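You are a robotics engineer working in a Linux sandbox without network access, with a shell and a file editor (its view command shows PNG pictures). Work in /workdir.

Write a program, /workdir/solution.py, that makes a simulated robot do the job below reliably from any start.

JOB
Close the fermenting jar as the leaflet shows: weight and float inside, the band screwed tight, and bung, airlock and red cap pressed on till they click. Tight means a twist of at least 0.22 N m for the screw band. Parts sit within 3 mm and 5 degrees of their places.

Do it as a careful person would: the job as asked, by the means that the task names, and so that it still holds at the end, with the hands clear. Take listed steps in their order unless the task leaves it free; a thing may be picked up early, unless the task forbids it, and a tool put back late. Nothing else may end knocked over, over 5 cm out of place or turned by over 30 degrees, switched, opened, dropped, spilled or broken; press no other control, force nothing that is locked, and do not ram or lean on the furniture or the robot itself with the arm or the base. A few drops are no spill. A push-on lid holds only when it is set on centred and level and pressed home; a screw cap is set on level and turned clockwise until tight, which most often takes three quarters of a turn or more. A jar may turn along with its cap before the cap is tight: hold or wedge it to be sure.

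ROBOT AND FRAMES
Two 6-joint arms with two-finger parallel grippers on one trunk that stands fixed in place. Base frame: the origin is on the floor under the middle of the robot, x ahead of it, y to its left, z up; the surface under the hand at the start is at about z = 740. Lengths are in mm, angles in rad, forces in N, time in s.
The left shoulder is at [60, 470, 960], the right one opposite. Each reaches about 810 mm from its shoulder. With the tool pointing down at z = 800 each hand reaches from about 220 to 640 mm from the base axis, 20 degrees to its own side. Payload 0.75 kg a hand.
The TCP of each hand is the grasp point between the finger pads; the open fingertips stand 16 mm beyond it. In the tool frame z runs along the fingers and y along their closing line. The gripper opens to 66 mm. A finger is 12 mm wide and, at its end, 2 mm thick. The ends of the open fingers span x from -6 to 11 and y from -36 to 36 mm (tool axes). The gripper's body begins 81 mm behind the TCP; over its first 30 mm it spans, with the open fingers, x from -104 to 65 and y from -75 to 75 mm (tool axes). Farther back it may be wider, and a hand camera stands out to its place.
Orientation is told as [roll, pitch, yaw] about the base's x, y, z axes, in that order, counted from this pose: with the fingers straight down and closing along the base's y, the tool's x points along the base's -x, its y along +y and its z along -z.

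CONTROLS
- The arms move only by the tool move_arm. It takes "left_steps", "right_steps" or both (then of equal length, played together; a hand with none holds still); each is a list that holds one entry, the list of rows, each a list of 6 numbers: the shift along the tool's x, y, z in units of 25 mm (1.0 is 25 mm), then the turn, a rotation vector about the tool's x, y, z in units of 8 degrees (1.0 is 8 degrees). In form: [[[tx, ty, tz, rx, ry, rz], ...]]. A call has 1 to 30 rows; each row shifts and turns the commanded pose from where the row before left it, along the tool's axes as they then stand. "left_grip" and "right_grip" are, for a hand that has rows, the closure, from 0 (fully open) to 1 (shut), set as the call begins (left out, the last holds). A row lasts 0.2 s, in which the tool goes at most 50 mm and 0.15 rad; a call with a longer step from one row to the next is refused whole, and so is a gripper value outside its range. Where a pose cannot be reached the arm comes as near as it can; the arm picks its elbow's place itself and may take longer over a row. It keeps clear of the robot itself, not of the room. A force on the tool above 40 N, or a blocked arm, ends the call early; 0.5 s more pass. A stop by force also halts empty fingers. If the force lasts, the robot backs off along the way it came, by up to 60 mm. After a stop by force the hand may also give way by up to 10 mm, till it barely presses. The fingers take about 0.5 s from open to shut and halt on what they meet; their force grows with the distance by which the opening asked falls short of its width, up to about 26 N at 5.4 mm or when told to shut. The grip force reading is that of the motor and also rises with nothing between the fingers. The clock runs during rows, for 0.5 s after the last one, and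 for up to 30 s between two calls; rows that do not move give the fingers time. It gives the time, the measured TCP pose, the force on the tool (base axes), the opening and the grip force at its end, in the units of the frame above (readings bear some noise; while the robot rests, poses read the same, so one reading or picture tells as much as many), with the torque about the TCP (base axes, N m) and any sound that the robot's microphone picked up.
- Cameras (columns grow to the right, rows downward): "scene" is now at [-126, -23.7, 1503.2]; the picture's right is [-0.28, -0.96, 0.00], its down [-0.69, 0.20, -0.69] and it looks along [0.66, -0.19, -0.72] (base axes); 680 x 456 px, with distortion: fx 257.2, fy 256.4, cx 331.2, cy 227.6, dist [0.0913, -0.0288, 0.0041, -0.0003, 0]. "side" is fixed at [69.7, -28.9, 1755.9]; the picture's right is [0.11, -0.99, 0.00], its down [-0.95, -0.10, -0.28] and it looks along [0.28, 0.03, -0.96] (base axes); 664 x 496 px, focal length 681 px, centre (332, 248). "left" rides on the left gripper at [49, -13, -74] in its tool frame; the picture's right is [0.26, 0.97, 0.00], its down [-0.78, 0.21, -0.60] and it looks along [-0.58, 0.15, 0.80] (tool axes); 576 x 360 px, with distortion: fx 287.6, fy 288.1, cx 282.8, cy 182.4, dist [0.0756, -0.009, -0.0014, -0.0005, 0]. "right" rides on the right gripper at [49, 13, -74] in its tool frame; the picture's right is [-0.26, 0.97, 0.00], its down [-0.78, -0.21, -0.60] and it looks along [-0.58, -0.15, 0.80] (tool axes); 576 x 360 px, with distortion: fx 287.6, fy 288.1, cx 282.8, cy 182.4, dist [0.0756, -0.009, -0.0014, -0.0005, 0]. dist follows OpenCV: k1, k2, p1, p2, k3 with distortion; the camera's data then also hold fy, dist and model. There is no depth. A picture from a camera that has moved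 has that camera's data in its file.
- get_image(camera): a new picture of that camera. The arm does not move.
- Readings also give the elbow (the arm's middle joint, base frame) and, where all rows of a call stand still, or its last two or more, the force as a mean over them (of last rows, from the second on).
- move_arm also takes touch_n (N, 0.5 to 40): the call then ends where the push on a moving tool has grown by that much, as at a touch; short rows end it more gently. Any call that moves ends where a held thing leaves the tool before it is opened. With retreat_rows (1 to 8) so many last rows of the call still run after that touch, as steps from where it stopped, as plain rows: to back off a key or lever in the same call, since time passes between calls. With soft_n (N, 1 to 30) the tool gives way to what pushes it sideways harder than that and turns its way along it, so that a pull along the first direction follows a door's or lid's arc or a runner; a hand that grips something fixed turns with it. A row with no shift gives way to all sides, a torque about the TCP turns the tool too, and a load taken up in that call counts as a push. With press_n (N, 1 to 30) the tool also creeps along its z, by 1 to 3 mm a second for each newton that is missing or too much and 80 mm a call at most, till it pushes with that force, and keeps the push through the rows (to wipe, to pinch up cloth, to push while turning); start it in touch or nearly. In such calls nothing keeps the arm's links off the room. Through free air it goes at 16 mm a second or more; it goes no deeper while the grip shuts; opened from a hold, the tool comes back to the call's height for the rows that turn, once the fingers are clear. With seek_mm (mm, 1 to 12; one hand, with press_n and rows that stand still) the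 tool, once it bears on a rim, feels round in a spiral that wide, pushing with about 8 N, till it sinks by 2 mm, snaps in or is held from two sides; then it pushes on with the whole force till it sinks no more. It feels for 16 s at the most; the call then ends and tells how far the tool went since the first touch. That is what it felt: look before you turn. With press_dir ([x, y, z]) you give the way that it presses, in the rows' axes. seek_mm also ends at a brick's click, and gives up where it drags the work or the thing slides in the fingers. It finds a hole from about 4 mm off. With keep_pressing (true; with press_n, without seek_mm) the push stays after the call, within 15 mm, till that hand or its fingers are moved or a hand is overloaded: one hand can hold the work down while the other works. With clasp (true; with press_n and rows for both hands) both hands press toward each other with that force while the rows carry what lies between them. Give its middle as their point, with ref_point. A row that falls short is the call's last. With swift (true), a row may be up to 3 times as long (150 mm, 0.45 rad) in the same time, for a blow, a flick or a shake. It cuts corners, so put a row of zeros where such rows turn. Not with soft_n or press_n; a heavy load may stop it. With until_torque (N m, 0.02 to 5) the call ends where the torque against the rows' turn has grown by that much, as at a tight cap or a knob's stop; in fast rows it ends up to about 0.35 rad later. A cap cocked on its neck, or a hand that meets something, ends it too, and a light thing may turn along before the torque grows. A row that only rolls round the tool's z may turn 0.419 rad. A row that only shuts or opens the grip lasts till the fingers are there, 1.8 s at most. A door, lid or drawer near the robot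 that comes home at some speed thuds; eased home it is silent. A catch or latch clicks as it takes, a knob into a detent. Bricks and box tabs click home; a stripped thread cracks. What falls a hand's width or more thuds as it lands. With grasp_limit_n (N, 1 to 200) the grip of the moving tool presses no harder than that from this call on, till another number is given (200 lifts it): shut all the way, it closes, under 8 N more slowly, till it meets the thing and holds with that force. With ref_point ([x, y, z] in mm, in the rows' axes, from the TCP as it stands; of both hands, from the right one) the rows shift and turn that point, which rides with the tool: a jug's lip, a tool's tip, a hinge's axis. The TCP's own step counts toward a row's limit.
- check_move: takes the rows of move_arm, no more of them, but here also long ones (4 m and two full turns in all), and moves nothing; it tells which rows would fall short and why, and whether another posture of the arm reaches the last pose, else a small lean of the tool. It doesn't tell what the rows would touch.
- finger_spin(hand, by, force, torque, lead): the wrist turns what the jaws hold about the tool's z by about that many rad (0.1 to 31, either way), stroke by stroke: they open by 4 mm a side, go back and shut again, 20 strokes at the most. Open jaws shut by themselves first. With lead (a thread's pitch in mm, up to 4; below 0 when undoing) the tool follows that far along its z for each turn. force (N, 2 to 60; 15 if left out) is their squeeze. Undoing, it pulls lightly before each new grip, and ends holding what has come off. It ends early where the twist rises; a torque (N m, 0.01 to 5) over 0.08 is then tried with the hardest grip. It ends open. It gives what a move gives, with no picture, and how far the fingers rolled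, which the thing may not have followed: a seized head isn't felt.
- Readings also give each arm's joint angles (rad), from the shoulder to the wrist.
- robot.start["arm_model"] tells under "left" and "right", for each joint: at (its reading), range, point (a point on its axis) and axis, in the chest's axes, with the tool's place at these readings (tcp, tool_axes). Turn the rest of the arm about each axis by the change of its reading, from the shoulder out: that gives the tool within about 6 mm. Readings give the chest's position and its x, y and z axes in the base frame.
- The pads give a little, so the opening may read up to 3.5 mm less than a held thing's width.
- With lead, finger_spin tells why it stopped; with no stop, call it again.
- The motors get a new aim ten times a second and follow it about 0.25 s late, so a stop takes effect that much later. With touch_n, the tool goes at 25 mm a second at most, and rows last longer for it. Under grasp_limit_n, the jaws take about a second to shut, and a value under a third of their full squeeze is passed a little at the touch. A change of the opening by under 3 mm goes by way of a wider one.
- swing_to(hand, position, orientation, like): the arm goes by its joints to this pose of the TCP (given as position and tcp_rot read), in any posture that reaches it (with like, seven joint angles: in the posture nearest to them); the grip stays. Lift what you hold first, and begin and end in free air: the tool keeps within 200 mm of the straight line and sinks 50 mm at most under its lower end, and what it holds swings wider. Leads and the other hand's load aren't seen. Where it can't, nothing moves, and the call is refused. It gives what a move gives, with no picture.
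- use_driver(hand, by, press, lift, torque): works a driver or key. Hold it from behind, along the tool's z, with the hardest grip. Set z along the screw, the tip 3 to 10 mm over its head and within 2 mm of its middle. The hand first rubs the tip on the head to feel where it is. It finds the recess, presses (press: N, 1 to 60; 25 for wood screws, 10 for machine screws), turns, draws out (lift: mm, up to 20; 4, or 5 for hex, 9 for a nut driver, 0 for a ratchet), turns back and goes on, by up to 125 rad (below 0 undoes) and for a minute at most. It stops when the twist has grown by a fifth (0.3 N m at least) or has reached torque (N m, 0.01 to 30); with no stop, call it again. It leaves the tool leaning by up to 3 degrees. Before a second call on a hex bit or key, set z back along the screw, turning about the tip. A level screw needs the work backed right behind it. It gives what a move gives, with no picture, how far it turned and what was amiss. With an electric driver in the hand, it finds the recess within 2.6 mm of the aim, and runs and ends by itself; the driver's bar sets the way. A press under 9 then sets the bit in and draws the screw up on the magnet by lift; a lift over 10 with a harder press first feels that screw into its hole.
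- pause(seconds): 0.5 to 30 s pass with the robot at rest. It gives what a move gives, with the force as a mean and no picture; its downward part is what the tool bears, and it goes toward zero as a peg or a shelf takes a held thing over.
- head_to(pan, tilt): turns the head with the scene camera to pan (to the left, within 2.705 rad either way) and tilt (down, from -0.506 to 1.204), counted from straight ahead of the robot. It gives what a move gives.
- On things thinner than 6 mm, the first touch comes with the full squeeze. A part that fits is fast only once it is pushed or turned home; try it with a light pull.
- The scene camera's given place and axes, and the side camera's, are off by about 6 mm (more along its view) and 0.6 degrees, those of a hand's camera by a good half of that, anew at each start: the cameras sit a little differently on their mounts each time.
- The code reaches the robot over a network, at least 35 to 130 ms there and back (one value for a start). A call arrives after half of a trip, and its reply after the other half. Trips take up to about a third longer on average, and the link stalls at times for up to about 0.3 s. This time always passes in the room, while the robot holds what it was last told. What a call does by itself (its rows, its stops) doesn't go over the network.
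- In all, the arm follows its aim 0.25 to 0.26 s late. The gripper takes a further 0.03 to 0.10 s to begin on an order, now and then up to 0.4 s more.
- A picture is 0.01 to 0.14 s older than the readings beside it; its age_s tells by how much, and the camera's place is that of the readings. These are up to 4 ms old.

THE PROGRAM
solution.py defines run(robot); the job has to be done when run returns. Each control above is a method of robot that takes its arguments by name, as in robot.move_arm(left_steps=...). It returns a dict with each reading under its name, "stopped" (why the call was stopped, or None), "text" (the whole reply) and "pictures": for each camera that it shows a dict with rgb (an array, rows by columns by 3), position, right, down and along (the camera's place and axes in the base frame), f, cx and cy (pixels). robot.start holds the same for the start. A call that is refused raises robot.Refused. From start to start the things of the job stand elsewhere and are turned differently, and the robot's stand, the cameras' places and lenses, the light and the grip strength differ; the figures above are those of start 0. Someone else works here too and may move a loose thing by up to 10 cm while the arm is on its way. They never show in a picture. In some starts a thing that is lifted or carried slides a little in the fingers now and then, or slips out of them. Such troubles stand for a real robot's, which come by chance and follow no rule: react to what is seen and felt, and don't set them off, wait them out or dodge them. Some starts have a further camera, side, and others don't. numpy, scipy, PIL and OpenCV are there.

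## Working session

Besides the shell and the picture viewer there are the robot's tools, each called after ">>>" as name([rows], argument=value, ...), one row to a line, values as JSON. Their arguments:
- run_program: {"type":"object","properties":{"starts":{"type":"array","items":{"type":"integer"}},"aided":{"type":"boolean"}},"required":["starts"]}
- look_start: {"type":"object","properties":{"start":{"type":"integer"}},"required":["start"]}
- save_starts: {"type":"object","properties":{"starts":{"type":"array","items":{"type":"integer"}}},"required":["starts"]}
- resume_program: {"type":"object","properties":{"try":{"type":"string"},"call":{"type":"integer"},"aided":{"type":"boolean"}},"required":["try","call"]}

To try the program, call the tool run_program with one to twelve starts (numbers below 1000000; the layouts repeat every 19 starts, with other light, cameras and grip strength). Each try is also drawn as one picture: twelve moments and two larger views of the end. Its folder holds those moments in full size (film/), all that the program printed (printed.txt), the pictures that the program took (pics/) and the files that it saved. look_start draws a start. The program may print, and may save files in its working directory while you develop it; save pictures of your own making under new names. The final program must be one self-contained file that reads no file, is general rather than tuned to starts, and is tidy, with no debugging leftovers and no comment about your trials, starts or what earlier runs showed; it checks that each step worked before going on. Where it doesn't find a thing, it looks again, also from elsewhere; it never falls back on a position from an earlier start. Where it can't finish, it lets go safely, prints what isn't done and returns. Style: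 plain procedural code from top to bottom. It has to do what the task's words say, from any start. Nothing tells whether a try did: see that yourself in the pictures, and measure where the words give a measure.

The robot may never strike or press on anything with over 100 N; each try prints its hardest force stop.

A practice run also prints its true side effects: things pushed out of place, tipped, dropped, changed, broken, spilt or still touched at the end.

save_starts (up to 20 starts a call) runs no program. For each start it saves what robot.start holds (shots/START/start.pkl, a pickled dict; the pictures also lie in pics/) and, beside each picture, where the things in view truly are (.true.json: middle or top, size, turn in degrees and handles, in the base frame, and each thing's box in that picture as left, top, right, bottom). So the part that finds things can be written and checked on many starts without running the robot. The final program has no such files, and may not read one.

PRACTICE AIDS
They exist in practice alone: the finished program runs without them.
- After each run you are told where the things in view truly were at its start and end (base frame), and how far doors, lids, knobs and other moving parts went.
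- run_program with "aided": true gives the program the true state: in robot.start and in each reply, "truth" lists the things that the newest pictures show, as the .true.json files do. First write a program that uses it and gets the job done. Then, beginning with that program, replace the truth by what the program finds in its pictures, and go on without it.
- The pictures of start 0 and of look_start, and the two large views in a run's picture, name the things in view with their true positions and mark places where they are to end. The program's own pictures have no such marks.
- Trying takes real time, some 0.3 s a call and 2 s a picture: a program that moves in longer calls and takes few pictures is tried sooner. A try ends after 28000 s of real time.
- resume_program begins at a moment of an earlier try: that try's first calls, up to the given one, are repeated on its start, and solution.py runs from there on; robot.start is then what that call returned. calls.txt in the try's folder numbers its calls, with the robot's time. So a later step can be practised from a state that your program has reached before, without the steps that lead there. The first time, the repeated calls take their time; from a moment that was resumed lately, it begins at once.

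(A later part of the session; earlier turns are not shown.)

```bash
cd /workdir && cat src/30_see.py src/40_calib.py
```

```text
# ---------------------------------------------------------------- pictures

def as_view(picture):
    u, _, v = np.linalg.svd(np.array([picture["right"], picture["down"], picture["along"]]).T)
    image = cv2.GaussianBlur(np.asarray(picture["rgb"], np.float32), (0, 0), 0.7)
    return {"place": np.array(picture["position"], float), "axes": u @ v, "image": image,
            "focal": np.array([picture["f"], picture.get("fy", picture["f"])]),
            "centre": np.array([picture["cx"], picture["cy"]]),
            "dist": np.array(picture.get("dist", np.zeros(5))), "tints": {}, "grain": grain(image),
            "free": np.pad(np.ones(np.subtract(image.shape[:2], 8), np.float32), 4)}


def look(hand):
    """A picture of a hand's camera, with the camera's calibrated pose."""
    view = as_view(call("get_image", camera=hand)["pictures"][hand])
    view["hand"] = hand
    view["arms"] = {each: (joints(each), float(reading(each, "grip_width"))) for each in SIDE}
    return locate_view(view)


def camera_pose(hand, q, offset, mount):
    place, axes = forward(hand, q + offset)
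    return {"place": place + axes @ mount["place"], "axes": axes @ mount["axes"]}


def locate_view(view):
    """Set the camera's pose from the calibration, and blank out the fingers of both hands."""
    own = view["hand"]
    view.update(camera_pose(own, view["arms"][own][0], arms[own]["offset"], arms[own]["mount"]))
    view["free"][4:-4, 4:-4] = 1
    height, width = view["free"].shape
    for hand, (q, opening) in view["arms"].items():
        place, axes = forward(hand, q + arms[hand]["offset"])
        for side in (1, -1):
            corners = place + finger_corners(opening, side, 1.55) @ axes.T
            if ((corners - view["place"]) @ view["axes"][:, 2]).min() > 10:
                pixels = project(view, corners)
                if hand == own:
                    pixels = np.vstack([pixels, [width * (side > 0), height]])
                hull = cv2.convexHull(np.round(pixels).astype(np.int32))
                cv2.fillConvexPoly(view["free"], hull, 0)
                cv2.polylines(view["free"], [hull], True, 0, 6)
    return view


def finger_corners(opening, side, length):
    """The corners of a fingertip and of a cut through the finger farther back, in tool axes."""
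    corners = np.vstack([FINGER[0], FINGER[0] + length * (FINGER[1] - FINGER[0])])
    return (corners + [0, opening / 2, 0]) * [1, side, 1]


def project(view, points):
    return lens(view, (points - view["place"]) @ view["axes"])


def lens(view, seen):
    k1, k2, p1, p2, k3 = view["dist"]
    depth = np.maximum(seen[..., 2], 1e-3)
    x, y = np.clip(seen[..., 0] / depth, -1.5, 1.5), np.clip(seen[..., 1] / depth, -1.1, 1.1)
    square = x * x + y * y
    gain = 1 + square * (k1 + square * (k2 + square * k3))
    bent = [x * gain + 2 * p1 * x * y + p2 * (square + 2 * x * x),
            y * gain + 2 * p2 * x * y + p1 * (square + 2 * y * y)]
    return np.stack(bent, axis=-1) * view["focal"] + view["centre"]


def sample(image, pixels, border=cv2.BORDER_CONSTANT):
    if not len(pixels):
        return np.zeros(pixels.shape[:-1] + image.shape[2:])
    grid = pixels.reshape(len(pixels), -1, 2).astype(np.float32)
    values = cv2.remap(image, grid, None, cv2.INTER_LINEAR, borderMode=border)
    return values.reshape(pixels.shape[:-1] + image.shape[2:])


def tint(view, colour):
    """How much each pixel has of a colour, whatever the exposure and the colour cast."""
    if not view["tints"]:
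        pixels = view["image"][::4, ::4].reshape(-1, 3) + 8
        pale = pixels[pixels[:, 2] >= np.percentile(pixels[:, 2], 70)]
        r, g, b = np.moveaxis((view["image"] + 8) / np.median(pale, axis=0), -1, 0)
        red, yellow, blue = (r - g) / (r + g), (g - b) / (g + b), (b - r) / (b + r + 0.25)
        view["tints"].update({
            "red": np.clip(3 * (red - yellow) - 0.4, 0, 1), "yellow": np.clip(2 * yellow - 3 * np.abs(red), 0, 1),
            "orange": np.clip(np.minimum(-3 * blue, 5 * yellow), 0, 2), "wood": np.clip(2 * (r - b), 0, 1.5),
            "blue": np.clip(3 * blue, 0, 1), "pale blue": np.clip(6 * blue, -2, 1.2),
            "white": np.clip(1.6 * np.minimum(r, b), 0, 2.4), "black": np.clip(1.5 - 2 * np.maximum(r, b), 0, 1)})
    return view["tints"][colour]


def grain(image):
    """The direction of the edges as a doubled angle, of length 1 where an edge is clear."""
    dy, dx = np.gradient(cv2.GaussianBlur(image, (0, 0), 1.0), axis=(0, 1))
    power = (dx * dx + dy * dy).sum(axis=-1, keepdims=True) + 9
    return np.dstack([(dx * dx - dy * dy).sum(axis=-1), 2 * (dx * dy).sum(axis=-1)]) / power


def doubled(normals):
    return np.stack([normals[:, 0] ** 2 - normals[:, 1] ** 2, 2 * normals[:, 0] * normals[:, 1]], -1)


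def trace(view, points, tangents, outward):
    """Pixels of points on an outline, and the outline's outward normals in the picture."""
    pixels = project(view, points)
    along = unit(project(view, points + 0.1 * tangents) - pixels)
    normals = along[:, ::-1] * [1, -1]
    sense = ((project(view, points + 0.1 * outward) - pixels) * normals).sum(axis=1)
    return pixels, normals * np.where(sense < 0, -1, 1)[:, None]


def edges(image, pixels, normals, reach):
    """The edge near each pixel along its normal, with a weight. A grey image must fall outward."""
    steps = np.arange(-reach - 1, reach + 1.01, 0.5)
    lines = pixels[:, None] + steps[:, None] * normals[:, None]
    along = (normals[:, ::-1] * [1, -1])[:, None]
    values = sum(sample(image, lines + k * along, cv2.BORDER_REPLICATE) for k in (-1.5, 0, 1.5)) / 3
    fall = values[:, :-2] - values[:, 2:]
    fall = np.maximum(fall, 0) if image.ndim == 2 else np.linalg.norm(fall, axis=-1)
    before, here, after = fall[:, :-2], fall[:, 1:-1], fall[:, 2:]
    merit = (here >= before) * (here > after) * np.sqrt(here) * np.exp(-(steps[2:-2] / reach) ** 2)
    best = np.arange(len(pixels)), merit.argmax(axis=1)
    curve = np.minimum(before[best] - 2 * here[best] + after[best], -1e-6)
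    shift = steps[2:-2][best[1]] + 0.25 * np.clip((before[best] - after[best]) / curve, -1, 1)
    return pixels + shift[:, None] * normals, (merit[best] > 0) * np.clip((here[best] - 2.5) / 12, 0, 1)


def from_above(views, maps, z):
    """The mean of the views' maps over a level grid at height z, as far as it is seen."""
    total, count = 0.0, 0.1 * len(views)
    for view, values in zip(views, maps):
        pixels = project(view, np.dstack([GRID, np.broadcast_to(z, GRID.shape[:2])]))
        seen = sample(view["free"], pixels)
        total, count = total + seen * sample(values, pixels), count + seen
    return (total / count).astype(np.float32)


# ---------------------------------------------------------------- calibration on the board

def find_board():
    """Find the wooden board roughly with the head's camera, turning the head if need be."""
    span = np.arange(-45, 46) * GRID_STEP
    cells = np.dstack(np.meshgrid(span, span, indexing="ij"))
    for pan in (0.0, -0.4, 0.4):
        call("head_to", pan=pan, tilt=0.9)
        view = as_view(call("get_image", camera="scene")["pictures"]["scene"])
        wood = from_above([view], [np.minimum(tint(view, "wood"), 0.9)], TABLE_Z + BOARD[2])
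        guesses = []
        for yaw in np.arange(0, np.pi, 0.04):
            beyond = (np.abs(cells @ about(2, yaw)[:2, :2]) - BOARD[:2] / 2).max(axis=-1)
            score = cv2.filter2D(wood, -1, contrast_kernel(beyond, 24))
            guesses.append((score.max(), *GRID.reshape(-1, 2)[score.argmax()], yaw))
        if max(guesses)[0] > 0.2:
            board["pose"] = np.array(max(guesses)[1:])
            return
    raise RuntimeError("the parts board was not found")


def contrast_kernel(beyond, rim):
    """Weights that compare the inside of a shape with a rim around it."""
    inside, around = beyond < 0, (beyond > 0) & (beyond < rim)
    return (inside / inside.sum() - around / around.sum()).astype(np.float32)


def beyond_board(points):
    """Distance outside the board's edge, below 0 on the board."""
    local = (np.asarray(points)[..., :2] - board["pose"][:2]) @ about(2, board["pose"][2])[:2, :2]
    over = np.abs(local) - BOARD[:2] / 2
    return np.linalg.norm(np.maximum(over, 0), axis=-1) + np.minimum(over.max(axis=-1), 0)


def ground(points):
    return TABLE_Z + BOARD[2] * (beyond_board(points) < 0)


def on_board(view, board_pose):
    """The view with its camera's pose counted from the board."""
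    axes = about(2, board_pose[2])
    return dict(view, place=(view["place"] - at_height(board_pose, TABLE_Z)) @ axes, axes=axes.T @ view["axes"])


def board_outline(view):
    """Where the wood meets the background: lower edges on the near sides, upper ones on the far."""
    lines = []
    for k in range(4):
        outward, along = about(2, k * np.pi / 2).T[:2]
        middle = outward * BOARD / 2
        middle[2] = 0.0 if (view["place"] - middle) @ outward > 0 else BOARD[2]
        lines += [(middle + t * along * BOARD, along, outward) for t in np.linspace(-0.47, 0.47, 25)]
    return np.moveaxis(lines, 1, 0)


def finger_outline(opening):
    lines = []
    for side in (1, -1):
        corners = finger_corners(opening, side, 1.0)
        for a, b, last in ((0, 4, 0.8), (2, 6, 0.8), (1, 2, 0.8)):
            along, outward = corners[b] - corners[a], corners[[a, b]].mean(axis=0) - corners.mean(axis=0)
            lines += [(corners[a] + t * along, unit(along), unit(outward)) for t in np.linspace(0.15, last, 30)]
    return np.moveaxis(lines, 1, 0)


def swivel(view, wood):
    """The view turned so that the board's outline falls on the edges of the wood."""
    outline = board_outline(view)
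    normals = trace(view, *outline)[1]
    slope = np.dstack(np.gradient(cv2.GaussianBlur(wood, (0, 0), 4))[::-1])
    slope *= view["free"][..., None] / (np.linalg.norm(slope, axis=-1, keepdims=True) + 3)
    span = np.arange(-0.2, 0.201, 0.0125)
    turns = turn(np.stack(np.meshgrid(span, span, np.arange(-0.12, 0.13, 0.04)), -1).reshape(-1, 3))
    pixels = lens(view, (outline[0] - view["place"]) @ view["axes"] @ turns)
    return dict(view, axes=view["axes"] @ turns[(sample(slope, pixels) * normals).sum(axis=(1, 2)).argmin()])


def calibrate(views):
    """Fit joint offsets, camera mounts and the board's pose to the edges of board and fingers."""
    spread = np.r_[30, 30, 0.1, np.tile(np.repeat([0.04, 0.04, 4.0, 0.007], 3), 2)]
    woods = [90 * tint(view, "wood") for view in views]
    steady = {}
    for hand in SIDE:
        own = [view for view in views if view["hand"] == hand]
        dark = -np.mean([view["image"].max(axis=-1) for view in own], axis=0)
        steady[hand] = own[0], dark, finger_outline(np.mean([view["arms"][hand][1] for view in own]))

    def model(x):
        change = x * spread
        fitted = {hand: {"offset": arms[hand]["offset"] + part[:6],
                         "mount": {"place": arms[hand]["mount"]["place"] + part[6:9],
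                                   "axes": turn(part[9:]) @ arms[hand]["mount"]["axes"]}}
                  for hand, part in zip(SIDE, change[3:].reshape(2, 12))}
        return board["pose"] + change[:3], fitted

    def cameras(x):
        board_pose, fitted = model(x)
        poses = [camera_pose(v["hand"], v["arms"][v["hand"]][0], **fitted[v["hand"]]) for v in views]
        return ([on_board(dict(view, **each), board_pose) for view, each in zip(views, poses)]
                + [dict(steady[hand][0], **fitted[hand]["mount"]) for hand in SIDE])

    def misses(x, matches):
        return [((project(view, points) - found) * normals).sum(axis=1)
                for view, (points, found, normals) in zip(cameras(x), matches)]

    x = np.zeros(len(spread))
    for number, reach in enumerate((20, 12, 8, 5, 3, 3)):
        matches, weights = [], []
        for k, view in enumerate(cameras(x)):
            if k < len(views):
                view = swivel(view, woods[k]) if number == 0 else view
                image, outline = woods[k], board_outline(view)
            else:
                image, outline = steady[view["hand"]][1:]
            pixels, normals = trace(view, *outline)
            found, weight = edges(image, pixels, normals, reach)
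            matches.append((outline[0], found, normals))
            weights.append(weight * (sample(view["free"], found) if k < len(views) else 1))
        weight = trust = np.concatenate(weights)
        for _ in range(3):
            x = least_squares(lambda x: np.r_[np.concatenate(misses(x, matches)) * trust / 2, x], x, max_nfev=2).x
            miss = np.concatenate(misses(x, matches))
            trust = weight / np.hypot(1, 5 * miss / reach)
    if np.mean((np.abs(miss) < 1.5) * weight) < 0.3:
        return False
    board["pose"], fitted = model(x)
    for hand in SIDE:
        arms[hand].update(fitted[hand])
    return True
```

```bash
cd /workdir && cat src/50_parts.py src/60_plan.py
```

```text
# ---------------------------------------------------------------- finding and measuring the parts

def body(name, foot, axis=UP, slack=(5.0, 1.5, 0.005)):
    """A part's supposed pose. The slack tells how far it may be off sideways, upward and in tilt."""
    return {"name": name, "foot": np.array(foot, float), "axis": np.array(axis, float), "slack": slack}


def size(name):
    """Radius and height."""
    return np.max(PROFILE[name], axis=0)


def girth(name):
    """The heights between which the part is widest."""
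    levels = [z for r, z in PROFILE[name] if r > size(name)[0] - 3]
    return min(levels), max(levels)


def toppled(part):
    return part["axis"][2] < 0.97


def on_jar(part):
    return part["foot"][2] > TABLE_Z + 90


def bulk(part):
    """The top's middle and the radius of an upright cylinder that holds the part."""
    radius, height = (JAR_RADIUS, JAR_HEIGHT) if part["name"] == "jar" else size(part["name"])
    slant = np.hypot(*part["axis"][:2])
    middle = part["foot"] + height / 2 * part["axis"]
    return middle + (height / 2 * abs(part["axis"][2]) + radius * slant) * UP, max(radius, height / 2 * slant)


def hides(part, points, eye):
    """Which points the part hides from the eye."""
    rays = points[:, None] + unit(eye - points)[:, None] * np.arange(1.5, 90, 1.2)[:, None] - part["foot"]
    z = rays @ part["axis"]
    r = np.sqrt(np.maximum((rays * rays).sum(axis=-1) - z * z, 0)) + 0.1
    profile = PROFILE[part["name"]]
    inside = np.zeros(r.shape, bool)
    for (r0, z0), (r1, z1) in zip(profile, profile[1:] + profile[:1]):
        if z0 != z1:
            inside ^= ((z0 > z) != (z1 > z)) & (r < r0 + (z - z0) * (r1 - r0) / (z1 - z0))
    return inside.any(axis=1)


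def outline(part, eye, others=()):
    """Points, tangents and outward directions along the edges of the part that the eye sees."""
    height = (eye - part["foot"]) @ part["axis"]
    toward = eye - part["foot"] - height * part["axis"]
    distance = np.linalg.norm(toward)
    frame = np.array([unit(toward), np.cross(part["axis"], unit(toward)), part["axis"]])
    corners = np.array(PROFILE[part["name"]], float)
    sides = np.roll(corners, -1, axis=0) - corners
    normals = unit(sides[:, ::-1] * [1, -1])
    lines = []
    for k, (r, z) in enumerate(corners):
        for angle in np.linspace(0, 2 * np.pi, int(2.5 * r), endpoint=False):
            facing = normals[[k - 1, k]] @ [distance * np.cos(angle) - r, height - z] > 0
            if facing.sum() == 1 or (facing.all() and part["name"] not in GLASSY and normals[k - 1] @ normals[k] < 0.5):
                lines.append((angle, (r, 0, z), (0, 1, 0), np.insert(normals[k - 1] + normals[k], 1, 0)))
        if sides[k, 1] > 4 and sides[k, 0] == 0 and r < 0.9 * distance:
            lines += [(sense * np.arccos(r / distance), (r, 0, level), UP, (1, 0, 0))
                      for sense in (1, -1) for level in np.arange(z + 1.5, z + sides[k, 1] - 1, 2.0)]
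    turns = turn(np.outer([line[0] for line in lines], UP))
    points, tangents, outward = np.einsum("nij,nkj->kni", turns, np.array([line[1:] for line in lines])) @ frame
    points = points + part["foot"]
    solids = [part] + [other for other in others if other["name"] not in (part["name"], "airlock")]
    seen = ~np.any([hides(solid, points, eye) for solid in solids], axis=0) & (points[:, 2] > ground(points) - 5)
    return points[seen], tangents[seen], outward[seen]


def drawn(view, part, others=()):
    """The part's outline as far as the picture shows it: points, pixels and normals."""
    points, tangents, outward = outline(part, view["place"], others)
    pixels, normals = trace(view, points, tangents, outward)
    seen = sample(view["free"], pixels) > 0.9
    return points[seen], pixels[seen], normals[seen]


def plate(view, name):
    """The image in which a part's edges are sought."""
    return GLASSY[name] * tint(view, COLOUR[name]) if name in GLASSY else view["image"]


def likeness(view, part, reach, others=()):
    """How well the part's outline fits the picture when it is shifted by up to reach pixels."""
    points, tangents, outward = outline(part, view["place"], others)
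    pixels, normals = trace(view, points, tangents, outward)
    if part["name"] in GLASSY:
        slope = -np.dstack(np.gradient(cv2.GaussianBlur(plate(view, part["name"]), (0, 0), 1.2))[::-1])
        field = slope / np.hypot(np.linalg.norm(slope, axis=-1, keepdims=True), 2.0)
    else:
        field, normals = view["grain"], doubled(normals)
    field = np.pad(field * view["free"][..., None], ((2 * reach + 1,) * 2, (2 * reach + 1,) * 2, (0, 0)))
    total = np.zeros((2 * reach + 1, 2 * reach + 1), np.float32)
    corners = np.clip(np.round(pixels).astype(int) + reach + 1, 0, np.array(field.shape[1::-1]) - len(total))
    for (x, y), normal in zip(corners, normals):
        total += field[y:y + len(total), x:x + len(total)] @ normal
    return total / (len(points) + 10)


def search(views, parts, span, rise=0.0, others=()):
    """The parts shifted together to where they fit the views best, within span sideways and rise upward."""
    across, upward = np.arange(-span, span + 0.1, 0.5), np.arange(-rise, rise + 0.1, 0.5)
    shifts = np.stack(np.meshgrid(across, across, upward), axis=-1)
    score = -0.1 * (np.linalg.norm(shifts, axis=-1) / span) ** 2
    for view in views:
        for part in parts:
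            if len(drawn(view, part, [*parts, *others])[0]) > 15:
                middle = part["foot"] + size(part["name"])[1] / 2 * part["axis"]
                moves = project(view, middle + shifts) - project(view, middle)
                reach = int(min(np.abs(moves).max(), 100)) + 2
                fits = likeness(view, part, reach, [*parts, *others])
                score = score + sample(fits + cv2.dilate(fits, None), moves + reach)
    return [dict(part, foot=part["foot"] + shifts.reshape(-1, 3)[score.argmax()], score=score.max()) for part in parts]


def ranked(views, guesses, span, rise=0.0, others=()):
    """Several guesses at one part, each shifted to where it fits, the best first."""
    found = [search(views, [guess], span, rise, others)[0] for guess in guesses]
    return sorted(found, key=lambda part: -part["score"])


def fit(views, parts, joined=0):
    """Fit parts to the edges in the views; so many first parts may also shift as one. The first
    camera counts as exact, the others may be a little off. Each part gets its share of matched edges."""
    parts, given, views = [dict(part) for part in parts], views, [dict(view) for view in views]
    slacks = [np.repeat([*part["slack"], 0.2], [2, 1, 2, 1]) for part in parts]
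    spread = np.r_[np.ravel(slacks), np.zeros(3), np.full(3 * len(views) - 3, 2.0)]
    together = np.zeros((len(spread), 3))
    together[:6 * joined] = np.tile(np.eye(6, 3) * [5, 5, 1.5], (joined, 1))
    basis = np.c_[np.diag(spread), together]
    total = np.zeros(basis.shape[1])
    for reach in (4, 3, 2.5, 2):
        rows, misses, weights, owners = [np.zeros((0, len(spread)))], [], [], []
        for i, view in enumerate(views):
            for j, part in enumerate(parts):
                points, pixels, normals = drawn(view, part, parts)
                if len(points) < 8:
                    continue
                found, weight = edges(plate(view, part["name"]), pixels, normals, reach)
                slope = np.array([((project(view, points + 0.1 * step) - pixels) * normals).sum(axis=1) * 10
                                  for step in np.eye(3)]).T
                row = np.zeros((len(points), len(spread)))
                row[:, 6 * j:6 * j + 6] = np.c_[slope, np.cross(points - part["foot"], slope)]
                row[:, 6 * len(parts) + 3 * i:][:, :3] = -slope
                rows.append(row)
                misses += list(((found - pixels) * normals).sum(axis=1))
                weights += list(weight)
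                owners += [j] * len(points)
        rows, misses, weights, owners = np.vstack(rows) @ basis, np.array(misses), np.array(weights), np.array(owners)
        left = 0.3 * misses
        for _ in range(6):
            trust = weights / (1 + (4 * left / reach) ** 2) / EDGE_DOUBT
            step = np.linalg.solve((rows.T * trust) @ rows + np.eye(len(total)), (rows.T * trust) @ misses - total)
            left = misses - rows @ step
        total += step
        part_changes, view_changes = np.split(basis @ step, [6 * len(parts)])
        matched = np.minimum(2 * weights, 1) * (np.abs(left) < 1)
        for j, (part, change) in enumerate(zip(parts, part_changes.reshape(-1, 6))):
            part.update(foot=part["foot"] + change[:3], axis=turn(change[3:]) @ part["axis"],
                        match=matched[owners == j].sum() / ((owners == j).sum() + 10))
        for view, change in zip(views, view_changes.reshape(-1, 3)):
            view["place"] = view["place"] + change
    for old, new in zip(given, views):
        old["drift"] = new["place"] - old["place"]
    return parts


def candidates(views, name, fallen, count):
    """The spots where the views agree that something of the part's colour and size rests, with their scores."""
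    radius = size(name)[0]
    low, high = [min(radius, 16)] * 2 if fallen else girth(name)
    spots = np.dstack([GRID, ground(GRID)]).astype(np.float32)
    total, sightings = 0.0, 1.0
    for view in views:
        away = unit((spots - view["place"]) * [1, 1, 0])
        across = np.cross(UP, away)
        rims = [(-away, low, -1), (away, high, 1), (across, (low + high) / 2, 0), (-across, (low + high) / 2, 0)]
        colour, contrasts, seen = np.maximum(tint(view, COLOUR[name]), -0.2), [], 1.0
        for outward, z, rise in rims:
            inner, outer = (project(view, spots + (radius + gap) * outward + (z + gap * rise) * UP)
                            for gap in ((-5, 16) if fallen else (-3, 5)))
            contrasts.append(sample(colour, inner) - sample(colour, outer))
            seen = seen * sample(view["free"], inner) * sample(view["free"], outer)
        total, sightings = total + seen * np.sort(contrasts, axis=0)[:3].mean(axis=0), sightings + seen
    score, found = total / sightings, []
    for _ in range(count):
        found.append((spots.reshape(-1, 3)[score.argmax()], score.max()))
        score[apart(GRID, found[-1][0]) < 25] = -9
    return [(spot, colour) for spot, colour in found if colour > 0.12]


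def resting(name, spot, axis):
    """The part with its axis that way, resting at that spot of the table or the board."""
    lowest = min(z * axis[2] - r * np.hypot(*axis[:2]) for r, z in PROFILE[name])
    foot = spot - lowest * UP - np.mean(girth(name)) * at_height(axis, 0)
    return body(name, foot, axis, (5.0, 1.5, 0.02 if name in SLENDER else 0.1))


def postures(name, place, fallen):
    """The ways in which the part may stand at that place, or those in which it may lie or lean there.
    Near the board's edge it may be on the board or on the table."""
    levels = [TABLE_Z] * int(beyond_board(place) > -5) + [TABLE_Z + BOARD[2]] * int(beyond_board(place) < 15)
    if not fallen:
        in_hole = [TABLE_Z + BOARD[2] - STEM] * int(name in ("bung", "airlock") and beyond_board(place) < 0)
        return [body(name, at_height(place, z)) for z in levels + in_hole]
    if name in SLENDER:
        axes = [about(2, k * np.pi / 8)[0] for k in range(16)] + [-UP] * (name == "bung")
    else:
        axes = [about(2, k * np.pi / 6) @ about(1, tilt) @ UP for k in range(12) for tilt in (0.4, 0.75)]
    return [resting(name, at_height(place, z), axis) for z in levels for axis in axes]


def recognise(views, guesses):
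    """The best of several guesses at one part, fitted to the views."""
    return max((fit(views, [part])[0] for part in ranked(views, guesses, 12)[:3]), key=lambda part: part["match"])


def find(views, name):
    """The part where the views show it, or None. One that was seen before may be there still, or have fallen;
    most likely it stands near its last place."""
    found, last = [], things.get(name)
    if last:
        found.append(dict(recognise(views, [last, seated(name)] if on_jar(last) else [last]), colour=0.2))
    for fallen in (False, True) if last and name != "jar" else (False,):
        found += [dict(recognise(views, postures(name, spot, fallen)), colour=colour)
                  for spot, colour in candidates(views, name, fallen, 5 - 2 * fallen)]
    for part in found if last else ():
        part["match"] -= max(apart(part["foot"], last["foot"]) - 110, 0) / 1000 + 0.15 * (name == "airlock" and toppled(part))
    found = [part for part in found if part["match"] + min(part["colour"], 0.28) > (0.58 if name == "airlock" else 0.83)]
    return max(found, key=lambda part: part["match"] + part["colour"] - 0.1 * toppled(part), default=None)



# ---------------------------------------------------------------- choosing hands and the jar's place

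def level(name):
    """Height of a seated part's foot over the jar's foot."""
    if name == "jar":
        return 0.0
    return level(SEAT[name][0]) + SEAT[name][1] - THREAD_TRAVEL * (name == "band" and "screwing" in done)


def fitted():
    return [name for name in ORDER if name in done]


def loose():
    return [name for name in ORDER if name not in done]


def stack(without=None):
    """The jar and the parts on it, as they ought to stand."""
    foot = at_height(things["jar"]["foot"], TABLE_Z)
    return [body("jar", foot, slack=(0.5, 0.5, 0.003))] + [
        body(name, foot + level(name) * UP, slack=(SEAT[name][3], 0.7, SEAT[name][4]))
        for name in fitted() if name != without]


def stack_top(names):
    return TABLE_Z + max([JAR_HEIGHT] + [level(name) + size(name)[1] for name in names])


def wrist_place(hand, places, z, lean):
    """How far out from the shoulder and how far over it the wrist is, with the fingertips there."""
    length = WRIST + TIP[2]
    return apart(places, SHOULDER[hand]) - length * np.sin(lean), z + length * np.cos(lean) - SHOULDER[hand][2]


def spare_reach(hand, places, z, lean):
    """How far the arm is from being too straight or too folded with its fingertips there."""
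    span = np.hypot(*wrist_place(hand, places, z, lean))
    return np.minimum(590 - span, span - 175)


def wrist_cost(hand, places, z, lean):
    """The drawback of a wrist that is nearly straight with the fingertips there."""
    out, over = wrist_place(hand, places, z, lean)
    half_bend = np.arccos(np.minimum(np.hypot(out, over) / (UPPER_ARM + FOREARM), 1))
    return np.clip(200 * (STRAIGHT_WRIST - np.abs(np.pi - lean - np.arctan2(out, over) - half_bend)), 0, 22)


def hand_points(hand, name, tip, lean, roll=0.0):
    """Points of the gripper's body, then of its fingers, as it takes that thing with its fingertips there."""
    flanks = np.vstack([np.linspace(*finger_corners(GRASP[name][2], 1, length)[[4, 7]], 3) for length in np.arange(0, 2.1, 0.4)])
    place, axes = forward(hand, inverse(hand, tip, lean, roll))
    return place + np.vstack([HAND] + [flanks * [1, across, 1] for across in np.linspace(-1, 1, 5)]) @ axes.T


def room(points, places, radius, top):
    """The gap between the hand's points and upright cylinders standing at those places."""
    return np.maximum(apart(np.asarray(places)[..., None, :], points) - radius, points[:, 2] - top).min(axis=-1)


def comfort(gap):
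    """The worth of a gap: little more beyond 20 mm, and far less when it is about to close."""
    return np.minimum(gap, 20) + 15 + 4 * np.minimum(gap - 3, 0)


def neighbours(name, points):
    """The gap between those points and each other loose part."""
    bulks = {other: bulk(things[other]) for other in loose() if other != name}
    return {other: room(points, top, radius, top[2]) for other, (top, radius) in bulks.items()}


def ease_at(hand, name, tip, lean, roll=0.0):
    """The least of the spare reach and of the room round the hand while it holds that thing there.
    The far side of the table, where the leaflet stands, is left alone."""
    points = hand_points(hand, name, tip, lean, roll)
    gaps = [(points[:, 2] - ground(points))[:len(HAND)].min() - 10, max(tip[0] + 110, 540) - points[:, 0].max()]
    gaps += [spare_reach(hand, tip, tip[2] + 50, lean) - 10, *neighbours(name, points).values()]
    return comfort(min(gaps)) - wrist_cost(hand, tip, tip[2] + 15, lean)


def grasp_point(part):
    return part["foot"] + (GRASP[part["name"]][0] + 3) * part["axis"]


def grasps(hand, part):
    """The tool's lean and roll for each way to take the part, the best first, and the lean that then holds it upright.
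    The last ways for a standing part are from straight above, where the fingers can be turned into a gap."""
    name, found = part["name"], []
    for lean in TOPPLED_LEANS if toppled(part) else STEEP_LEANS if name == "weight" else LEANS:
        x, y, z = part["axis"] @ forward(hand, inverse(hand, grasp_point(part), lean))[1]
        found.append((lean, float(np.clip(np.arctan2(-y, -x), -2.9, 2.9)), np.arctan2(np.hypot(x, y), -z)))
    return found + [(0.0, roll, LEANS[0]) for roll in PLUMB_ROLLS if name != "airlock" and not toppled(part)]


def ways(part, places):
    """How easily each hand, lean and roll brings the part to a jar at each of those places.
    A toppled part that the hand could not hold upright must be laid down anew, and even that has a limit."""
    name, tip, ease = part["name"], grasp_point(part), {}
    top = stack_top(ORDER[:ORDER.index(name)])
    for hand in SIDE:
        for rank, (lean, roll, erect) in enumerate(grasps(hand, part)):
            over_jar = hand, places, top + GRASP[name][0] + 20, min(erect, FLATTEST_LEAN)
            gap = room(hand_points(hand, name, tip, lean, roll), places, JAR_RADIUS, top) - 5 + 99 * on_jar(part)
            at_jar = comfort(np.minimum(spare_reach(*over_jar) - 10, gap)) - wrist_cost(*over_jar)
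            cost = (1.5 * min(rank, 8) + 30 * abs(np.sin(lean) * np.sin(roll)) + 8 * missed_grasps.count((name, hand, lean))
                    + max(15 * (lean == 0), 35 * (erect > FLATTEST_LEAN), 235 * (erect > 2.5)))
            at_part = ease_at(hand, name, tip, lean, roll)
            ease[hand, lean, roll] = np.minimum(max(at_part, 10), at_jar) + min(at_part - 10, 0) - cost
    return ease


def best_way(name):
    ease = ways(things[name], things["jar"]["foot"])
    return max(ease, key=ease.get)


def in_the_way(name):
    """A taller part that leaves the fingers no room to take this one, or None."""
    hand, lean, roll = best_way(name)
    gaps = neighbours(name, hand_points(hand, name, grasp_point(things[name]), lean, roll))
    return next((other for other in gaps if gaps[other] < 2 and bulk(things[other])[0][2] > bulk(things[name])[0][2]), None)


def screwing_ease(hand, places):
    return comfort(spare_reach(hand, places, TABLE_Z + JAR_HEIGHT + 25, 0.0) - 20)


def hurdle(places, gap, without=None):
    """Height of the loose parts that stand within that gap of those places."""
    bulks = [bulk(things[name]) for name in loose() if name != without]
    return np.max([0 * places[..., 0]] + [(top[2] - TABLE_Z) * (apart(places, top) < radius + gap) for top, radius in bulks], axis=0)


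def jar_room(places):
    """The gap between a jar at those places and the board or the nearest loose part."""
    gaps = [apart(places, top) - radius for top, radius in (bulk(things[name]) for name in loose())]
    return np.min([beyond_board(places), *gaps], axis=0) - JAR_RADIUS


def detours(jar, places):
    """For each place, the bend by way of which the jar gets there round the things, and that way's length.
    A narrow way counts as longer."""
    bends = (jar + places) / 2 + np.multiply.outer([0, 30, -30, 60, -60, 90, -90], unit(places - jar)[:, ::-1] * [1, -1])
    gaps = jar_room(np.vstack([np.linspace(jar, bends, 10), np.linspace(bends, places, 10)])).min(axis=0)
    free = (gaps > min(jar_room(jar) - 2, 16)) & (bends[..., 0] >= places[:, 0].min())
    lengths = np.where(free, 2 * apart(bends, jar) + 4 * np.maximum(28 - gaps, 0), np.inf)
    return bends[lengths.argmin(axis=0), np.arange(len(places))], lengths.min(axis=0)


def work_area(step, margin):
    """Places from the board to the jar, and so on the table, with a margin to either side."""
    jar, middle = things["jar"]["foot"][:2], board["pose"][:2]
    corners = np.array([jar + [0, 60 + margin], middle - [60, margin], middle + [60 + margin / 2, 300]])
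    places = GRID[::step, ::step].reshape(-1, 2)
    return places[((places > corners.min(axis=0)) & (places < corners.max(axis=0))).all(axis=1)]


def free_spot(hand):
    """Foot, lean and roll with which the hand puts its part down so that it is easily picked up again."""
    name, erect, jar = held(hand), upright(hand, 0)[0], things["jar"]["foot"]
    attitudes = [(erect, 0.0)] if erect < 1 or name not in SLENDER else [(erect - np.pi / 2, 0.0), (np.pi / 2 - erect, np.copysign(2.9, attitude(hand)[1]))]
    places = work_area(5, 110)
    places = places[(np.abs(beyond_board(places)) > 38) & (apart(places, jar) > 90) & (hurdle(places, 50, name) == 0)]
    choices = [(-np.inf, things[name]["foot"], *attitudes[0])]
    for spot in np.c_[places, ground(places)] if name != "jar" else ():
        for lean, roll in attitudes:
            part = resting(name, spot, forward(hand, inverse(hand, spot, lean, roll))[1] @ arms[hand]["load"]["axis"])
            points = hand_points(hand, name, grasp_point(part), lean, roll)
            ease = min(ease_at(hand, name, grasp_point(part), lean, roll), max(ways(part, jar).values()) + 8,
                       comfort(room(points, jar, JAR_RADIUS, stack_top(fitted())) - 5))
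            choices.append((ease - 0.02 * apart(spot, board["pose"]), part["foot"], lean, roll))
    return max(choices, key=lambda choice: choice[0])[1:]


def best_place():
    """The route to where the jar should stand for the remaining steps, and the hand and lean that take it there.
    Once it holds parts, it is moved only for a good reason."""
    jar, places = things["jar"]["foot"][:2], work_area(2, 0)
    places = np.vstack([jar, places[(jar_room(places) > 18) & (apart(places, jar) > 25)]])
    bends, lengths = detours(jar, places)
    eases = [np.max(list(ways(things[name], places).values()), axis=0) for name in loose()]
    if "screwing" not in done:
        eases.append(np.maximum(*[screwing_ease(hand, places) for hand in SIDE]))
    eases = [ease + max(20 - ease[lengths < np.inf].max(initial=ease[0]), 0) for ease in eases]
    merit = np.min(eases, axis=0) + 0.3 * np.mean(eases, axis=0) - 0.04 * lengths
    choices = [(merit[0] + (30 if fitted() else 8), [], None, None)]
    for k in np.argsort(-merit[1:])[:100] + 1:
        route = [bends[k], places[k]]
        for hand in SIDE:
            for lean in (0.8,) if "airlock" in done else (0.5, 0.65, 0.8):
                ease = min(ease_at(hand, "jar", at_height(each, TABLE_Z + GRASP["jar"][0]), lean) for each in [jar, *route])
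                cost = 2 * max(20 - ease, 0) + lean + apart(jar, SHOULDER[hand]) / 1000
                choices.append((merit[k] - cost, route, hand, lean))
    return max(choices, key=lambda choice: choice[0])[1:]
```

```bash
cd /workdir && cat src/70_look.py src/90_run.py
```

```text
# ---------------------------------------------------------------- getting about and looking

def ahead(hand, point):
    return unit((point - SHOULDER[hand]) * [1, 1, 0])


def within_reach(hand, point, lean, roll=0.0, ref=TIP):
    """The point, drawn back toward the shoulder as far as need be."""
    nearer = [point - back * ahead(hand, point) for back in range(0, 300, 5)]
    return next((each for each in nearer if reaches(hand, each, lean, roll, ref, bend=0.4)), point)


def travel(hand, point, lean, roll=0.0, ref=TIP, **options):
    """Bring the tool's lowest point ref there, by way of a height at which it clears the things.
    Large leads mean that the motors' aim has drifted."""
    if (np.abs(arms[hand]["lead"].mean(axis=0)) > 0.7 * LEAD_RANGE).any():
        rest(hand)
    here, old = where(hand, ref), attitude(hand)
    near_jar = "jar" in lost or apart(np.linspace(here, point, 20), things["jar"]["foot"]).min() < 170
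    height = stack_top(fitted()) + 30 if near_jar else TABLE_Z + 125
    if apart(here, point) > 50 or abs(roll - old[1]) > 0.6:
        if here[2] < height - 12:
            move(hand, within_reach(hand, at_height(here, height), *old, ref), *old, ref, step=30)
        if point[2] < height - 12:
            move(hand, within_reach(hand, at_height(point, height), lean, roll, ref), lean, roll, ref, step=40, **options)
    move(hand, within_reach(hand, point, lean, roll, ref), lean, roll, ref, step=30, **options)


def rise(hand, by, **options):
    """Lift straight up, the first bit of the way without the elbow."""
    target = where(hand) + by * UP
    nudge(hand, min(by, 25) * UP, **options)
    if where(hand)[2] < target[2] - 8:
        move(hand, within_reach(hand, target, *attitude(hand)), *attitude(hand), **options)


def park(hand):
    if np.linalg.norm(where(hand) - park_place(hand)) > 30:
        travel(hand, park_place(hand), 0.2)


def watch(hand, distance=170, also=()):
    """Set the hand beside the jar so that its camera sees the parts on it."""
    point = at_height(things["jar"]["foot"], stack_top([*fitted(), *also]) + 30)
    point -= distance * ahead(hand, point)
    if np.linalg.norm(where(hand) - point) > 20:
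        travel(hand, point, 0.5, opening=FULL_OPENING)


def make_way(hand, point):
    """Park the other arm if it is near the way on which this hand goes there."""
    way = np.linspace(SHOULDER[hand], point + 40 * ahead(hand, point), 30)
    if apart(way[:, None], np.linspace(SHOULDER[OTHER[hand]], where(OTHER[hand]), 30)).min() < 200:
        park(OTHER[hand])


def gaze(hand, target, lean, roll, height):
    """Views of the target with the fingertips at that height: one, or none if it is out of reach."""
    camera = arms[hand]["mount"]["place"]
    sight = np.array([-0.38, -0.1 * SIDE[hand], 0.92])
    for each in sorted(np.arange(-0.4, 0.95, 0.05), key=lambda other: abs(other - lean)):
        upward = (about(1, -each) @ DOWN @ about(2, roll))[2]
        ref = camera + sight * (target[2] - height - upward @ (camera - TIP)) / (upward @ sight)
        place, axes = forward(hand, inverse(hand, target, each, roll, ref))
        tip = place + axes @ TIP
        if reaches(hand, target, each, roll, ref) and 170 < tip[0] < 470 and apart(tip, SHOULDER[hand]) > 270:
            travel(hand, tip, each, roll, opening=None if held(hand) else FULL_OPENING)
            return [look(hand)]
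    return []


def get_bearings():
    """Calibrate both arms on the board, and find the things in the same pictures."""
    for hand in SIDE:
        swing(hand, inverse(hand, park_place(hand), 0.2))
    find_board()
    views = []
    for hand, side in SIDE.items():
        for lean, roll, height in ((0.45, 1.3, 960), (0.0, 0.8, 1000), (0.25, 0.1, 930),
                                   (0.6, -0.3, 930), (0.35, -1.3, 990), (-0.1, -0.6, 950)):
            views += gaze(hand, at_height(board["pose"], TABLE_Z + BOARD[2]), lean, side * roll, height)
        park(hand)
    if not calibrate(views):
        raise RuntimeError("the arms could not be calibrated on the board")
    survey([locate_view(view) for view in views])


def survey(views):
    """Find the lost things: in these views, then round where they last were, then all over the table."""
    targets = [things[name]["foot"] + [*shift, 0] for name in lost if name in things for shift in NEARBY]
    targets += [at_height(board["pose"], TABLE_Z + 40) + [*shift, 0] for shift in ALL_OVER]
    for target in [None, *targets]:
        for hand in SIDE if target is not None else ():
            park(OTHER[hand])
            views = views + gaze(hand, target, 0.2, 0.0, max(stack_top(fitted()) + 50, 960))
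        for name in list(lost) if views else ():
            if part := find(views, name):
                things[name] = part
                lost.remove(name)
        if not lost:
            return
    raise RuntimeError(f"not found: {', '.join(lost)}")


def lose(name):
    """Note that a thing has to be looked for, and give up what was being done."""
    if name not in lost:
        lost.append(name)
    raise RuntimeError(f"the {name} is not where it should be")


def load(hand):
    """The part in the hand, where the readings put it."""
    place, axes = pose(hand)
    held = arms[hand]["load"]
    tilt = {"bung": 0.005, "cap": 0.007, "airlock": 0.06}.get(held["name"], 0.02)
    return body(held["name"], place + axes @ held["foot"], axes @ held["axis"], (3.0, 3.0, tilt))


def keep_load(hand, part):
    place, axes = pose(hand)
    arms[hand]["load"] = body(part["name"], (part["foot"] - place) @ axes, part["axis"] @ axes)


def observe(hand, guesses=()):
    """Measure the jar with its parts, and a further part for which there are guesses, with both
    hands' cameras. This also refines the small gap between the two arms' calibrations."""
    views = [look(hand), look(OTHER[hand])]
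    views[1]["place"] = views[1]["place"] + SIDE[hand] * link["gap"]
    known = search(views, stack(guesses and guesses[0]["name"]), 16, 4, guesses[:1])
    shift = at_height(known[0]["foot"] - things["jar"]["foot"], 0) * (not held(hand))
    extra = ranked(views, [dict(guess, foot=guess["foot"] + shift) for guess in guesses], 7, 7, known)[:1]
    parts = fit(views, known + extra, len(known))
    if max(part["match"] for part in parts[:len(known)]) < 0.4:
        lose("jar")
    things["jar"] = parts[0]
    link["gap"] = link["gap"] + 0.7 * SIDE[hand] * views[1]["drift"]
    return {part["name"]: part for part in parts}




# ---------------------------------------------------------------- the job

def wake(robot):
    link.update(robot=robot, reply=robot.start, clicks=0, pops=0, gap=np.zeros(3))
    link["bung in doubt"] = False
    for state in (board, things, done, missed_grasps):
        state.clear()
    lost[:] = ["jar", *ORDER]
    for hand in SIDE:
        arms[hand] = {"offset": np.zeros(6), "lead": np.zeros((2, 6)), "load": None, "aim": joints(hand)}
        (place, axes), view = pose(hand), as_view(robot.start["pictures"][hand])
        arms[hand]["mount"] = {"place": (view["place"] - place) @ axes, "axes": axes.T @ view["axes"]}


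def withdraw(hand):
    """Bring the hand clear of the things; it keeps what it holds."""
    if not held(hand) and reading(hand, "finger_force") > 2:
        grip(hand, FULL_OPENING)
    park(hand)


def take_stock():
    """After a trouble: look for what is lost, free the hands and see that all is within their reach."""
    for hand in SIDE:
        withdraw(hand)
    if "calibration" in done:
        survey([])
        for hand in filter(held, SIDE):
            set_down(hand)
        arrange_jar()


def do_step(step):
    if step == "calibration":
        get_bearings()
    elif step == "jar's place":
        arrange_jar()
    elif step == "screwing":
        screw_band()
    elif step not in done:
        fit_part(step)
    if step not in done:
        done.append(step)
    secure()


def succeeds(action, *arguments):
    """Do something, and report a trouble that stops it."""
    try:
        action(*arguments)
    except (RuntimeError, link["robot"].Refused) as trouble:
        print(f"Trouble: {trouble}")
        return False
    return True


def run(robot):
    wake(robot)
    for number, step in enumerate(STEPS):
        if not any((attempt == 0 or succeeds(take_stock)) and succeeds(do_step, step) for attempt in range(TRIES)):
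            print(f"Not done: {', '.join(STEPS[number:])}")
            break
    for hand in SIDE:
        if held(hand):
            succeeds(set_down, hand)
        succeeds(withdraw, hand)
```

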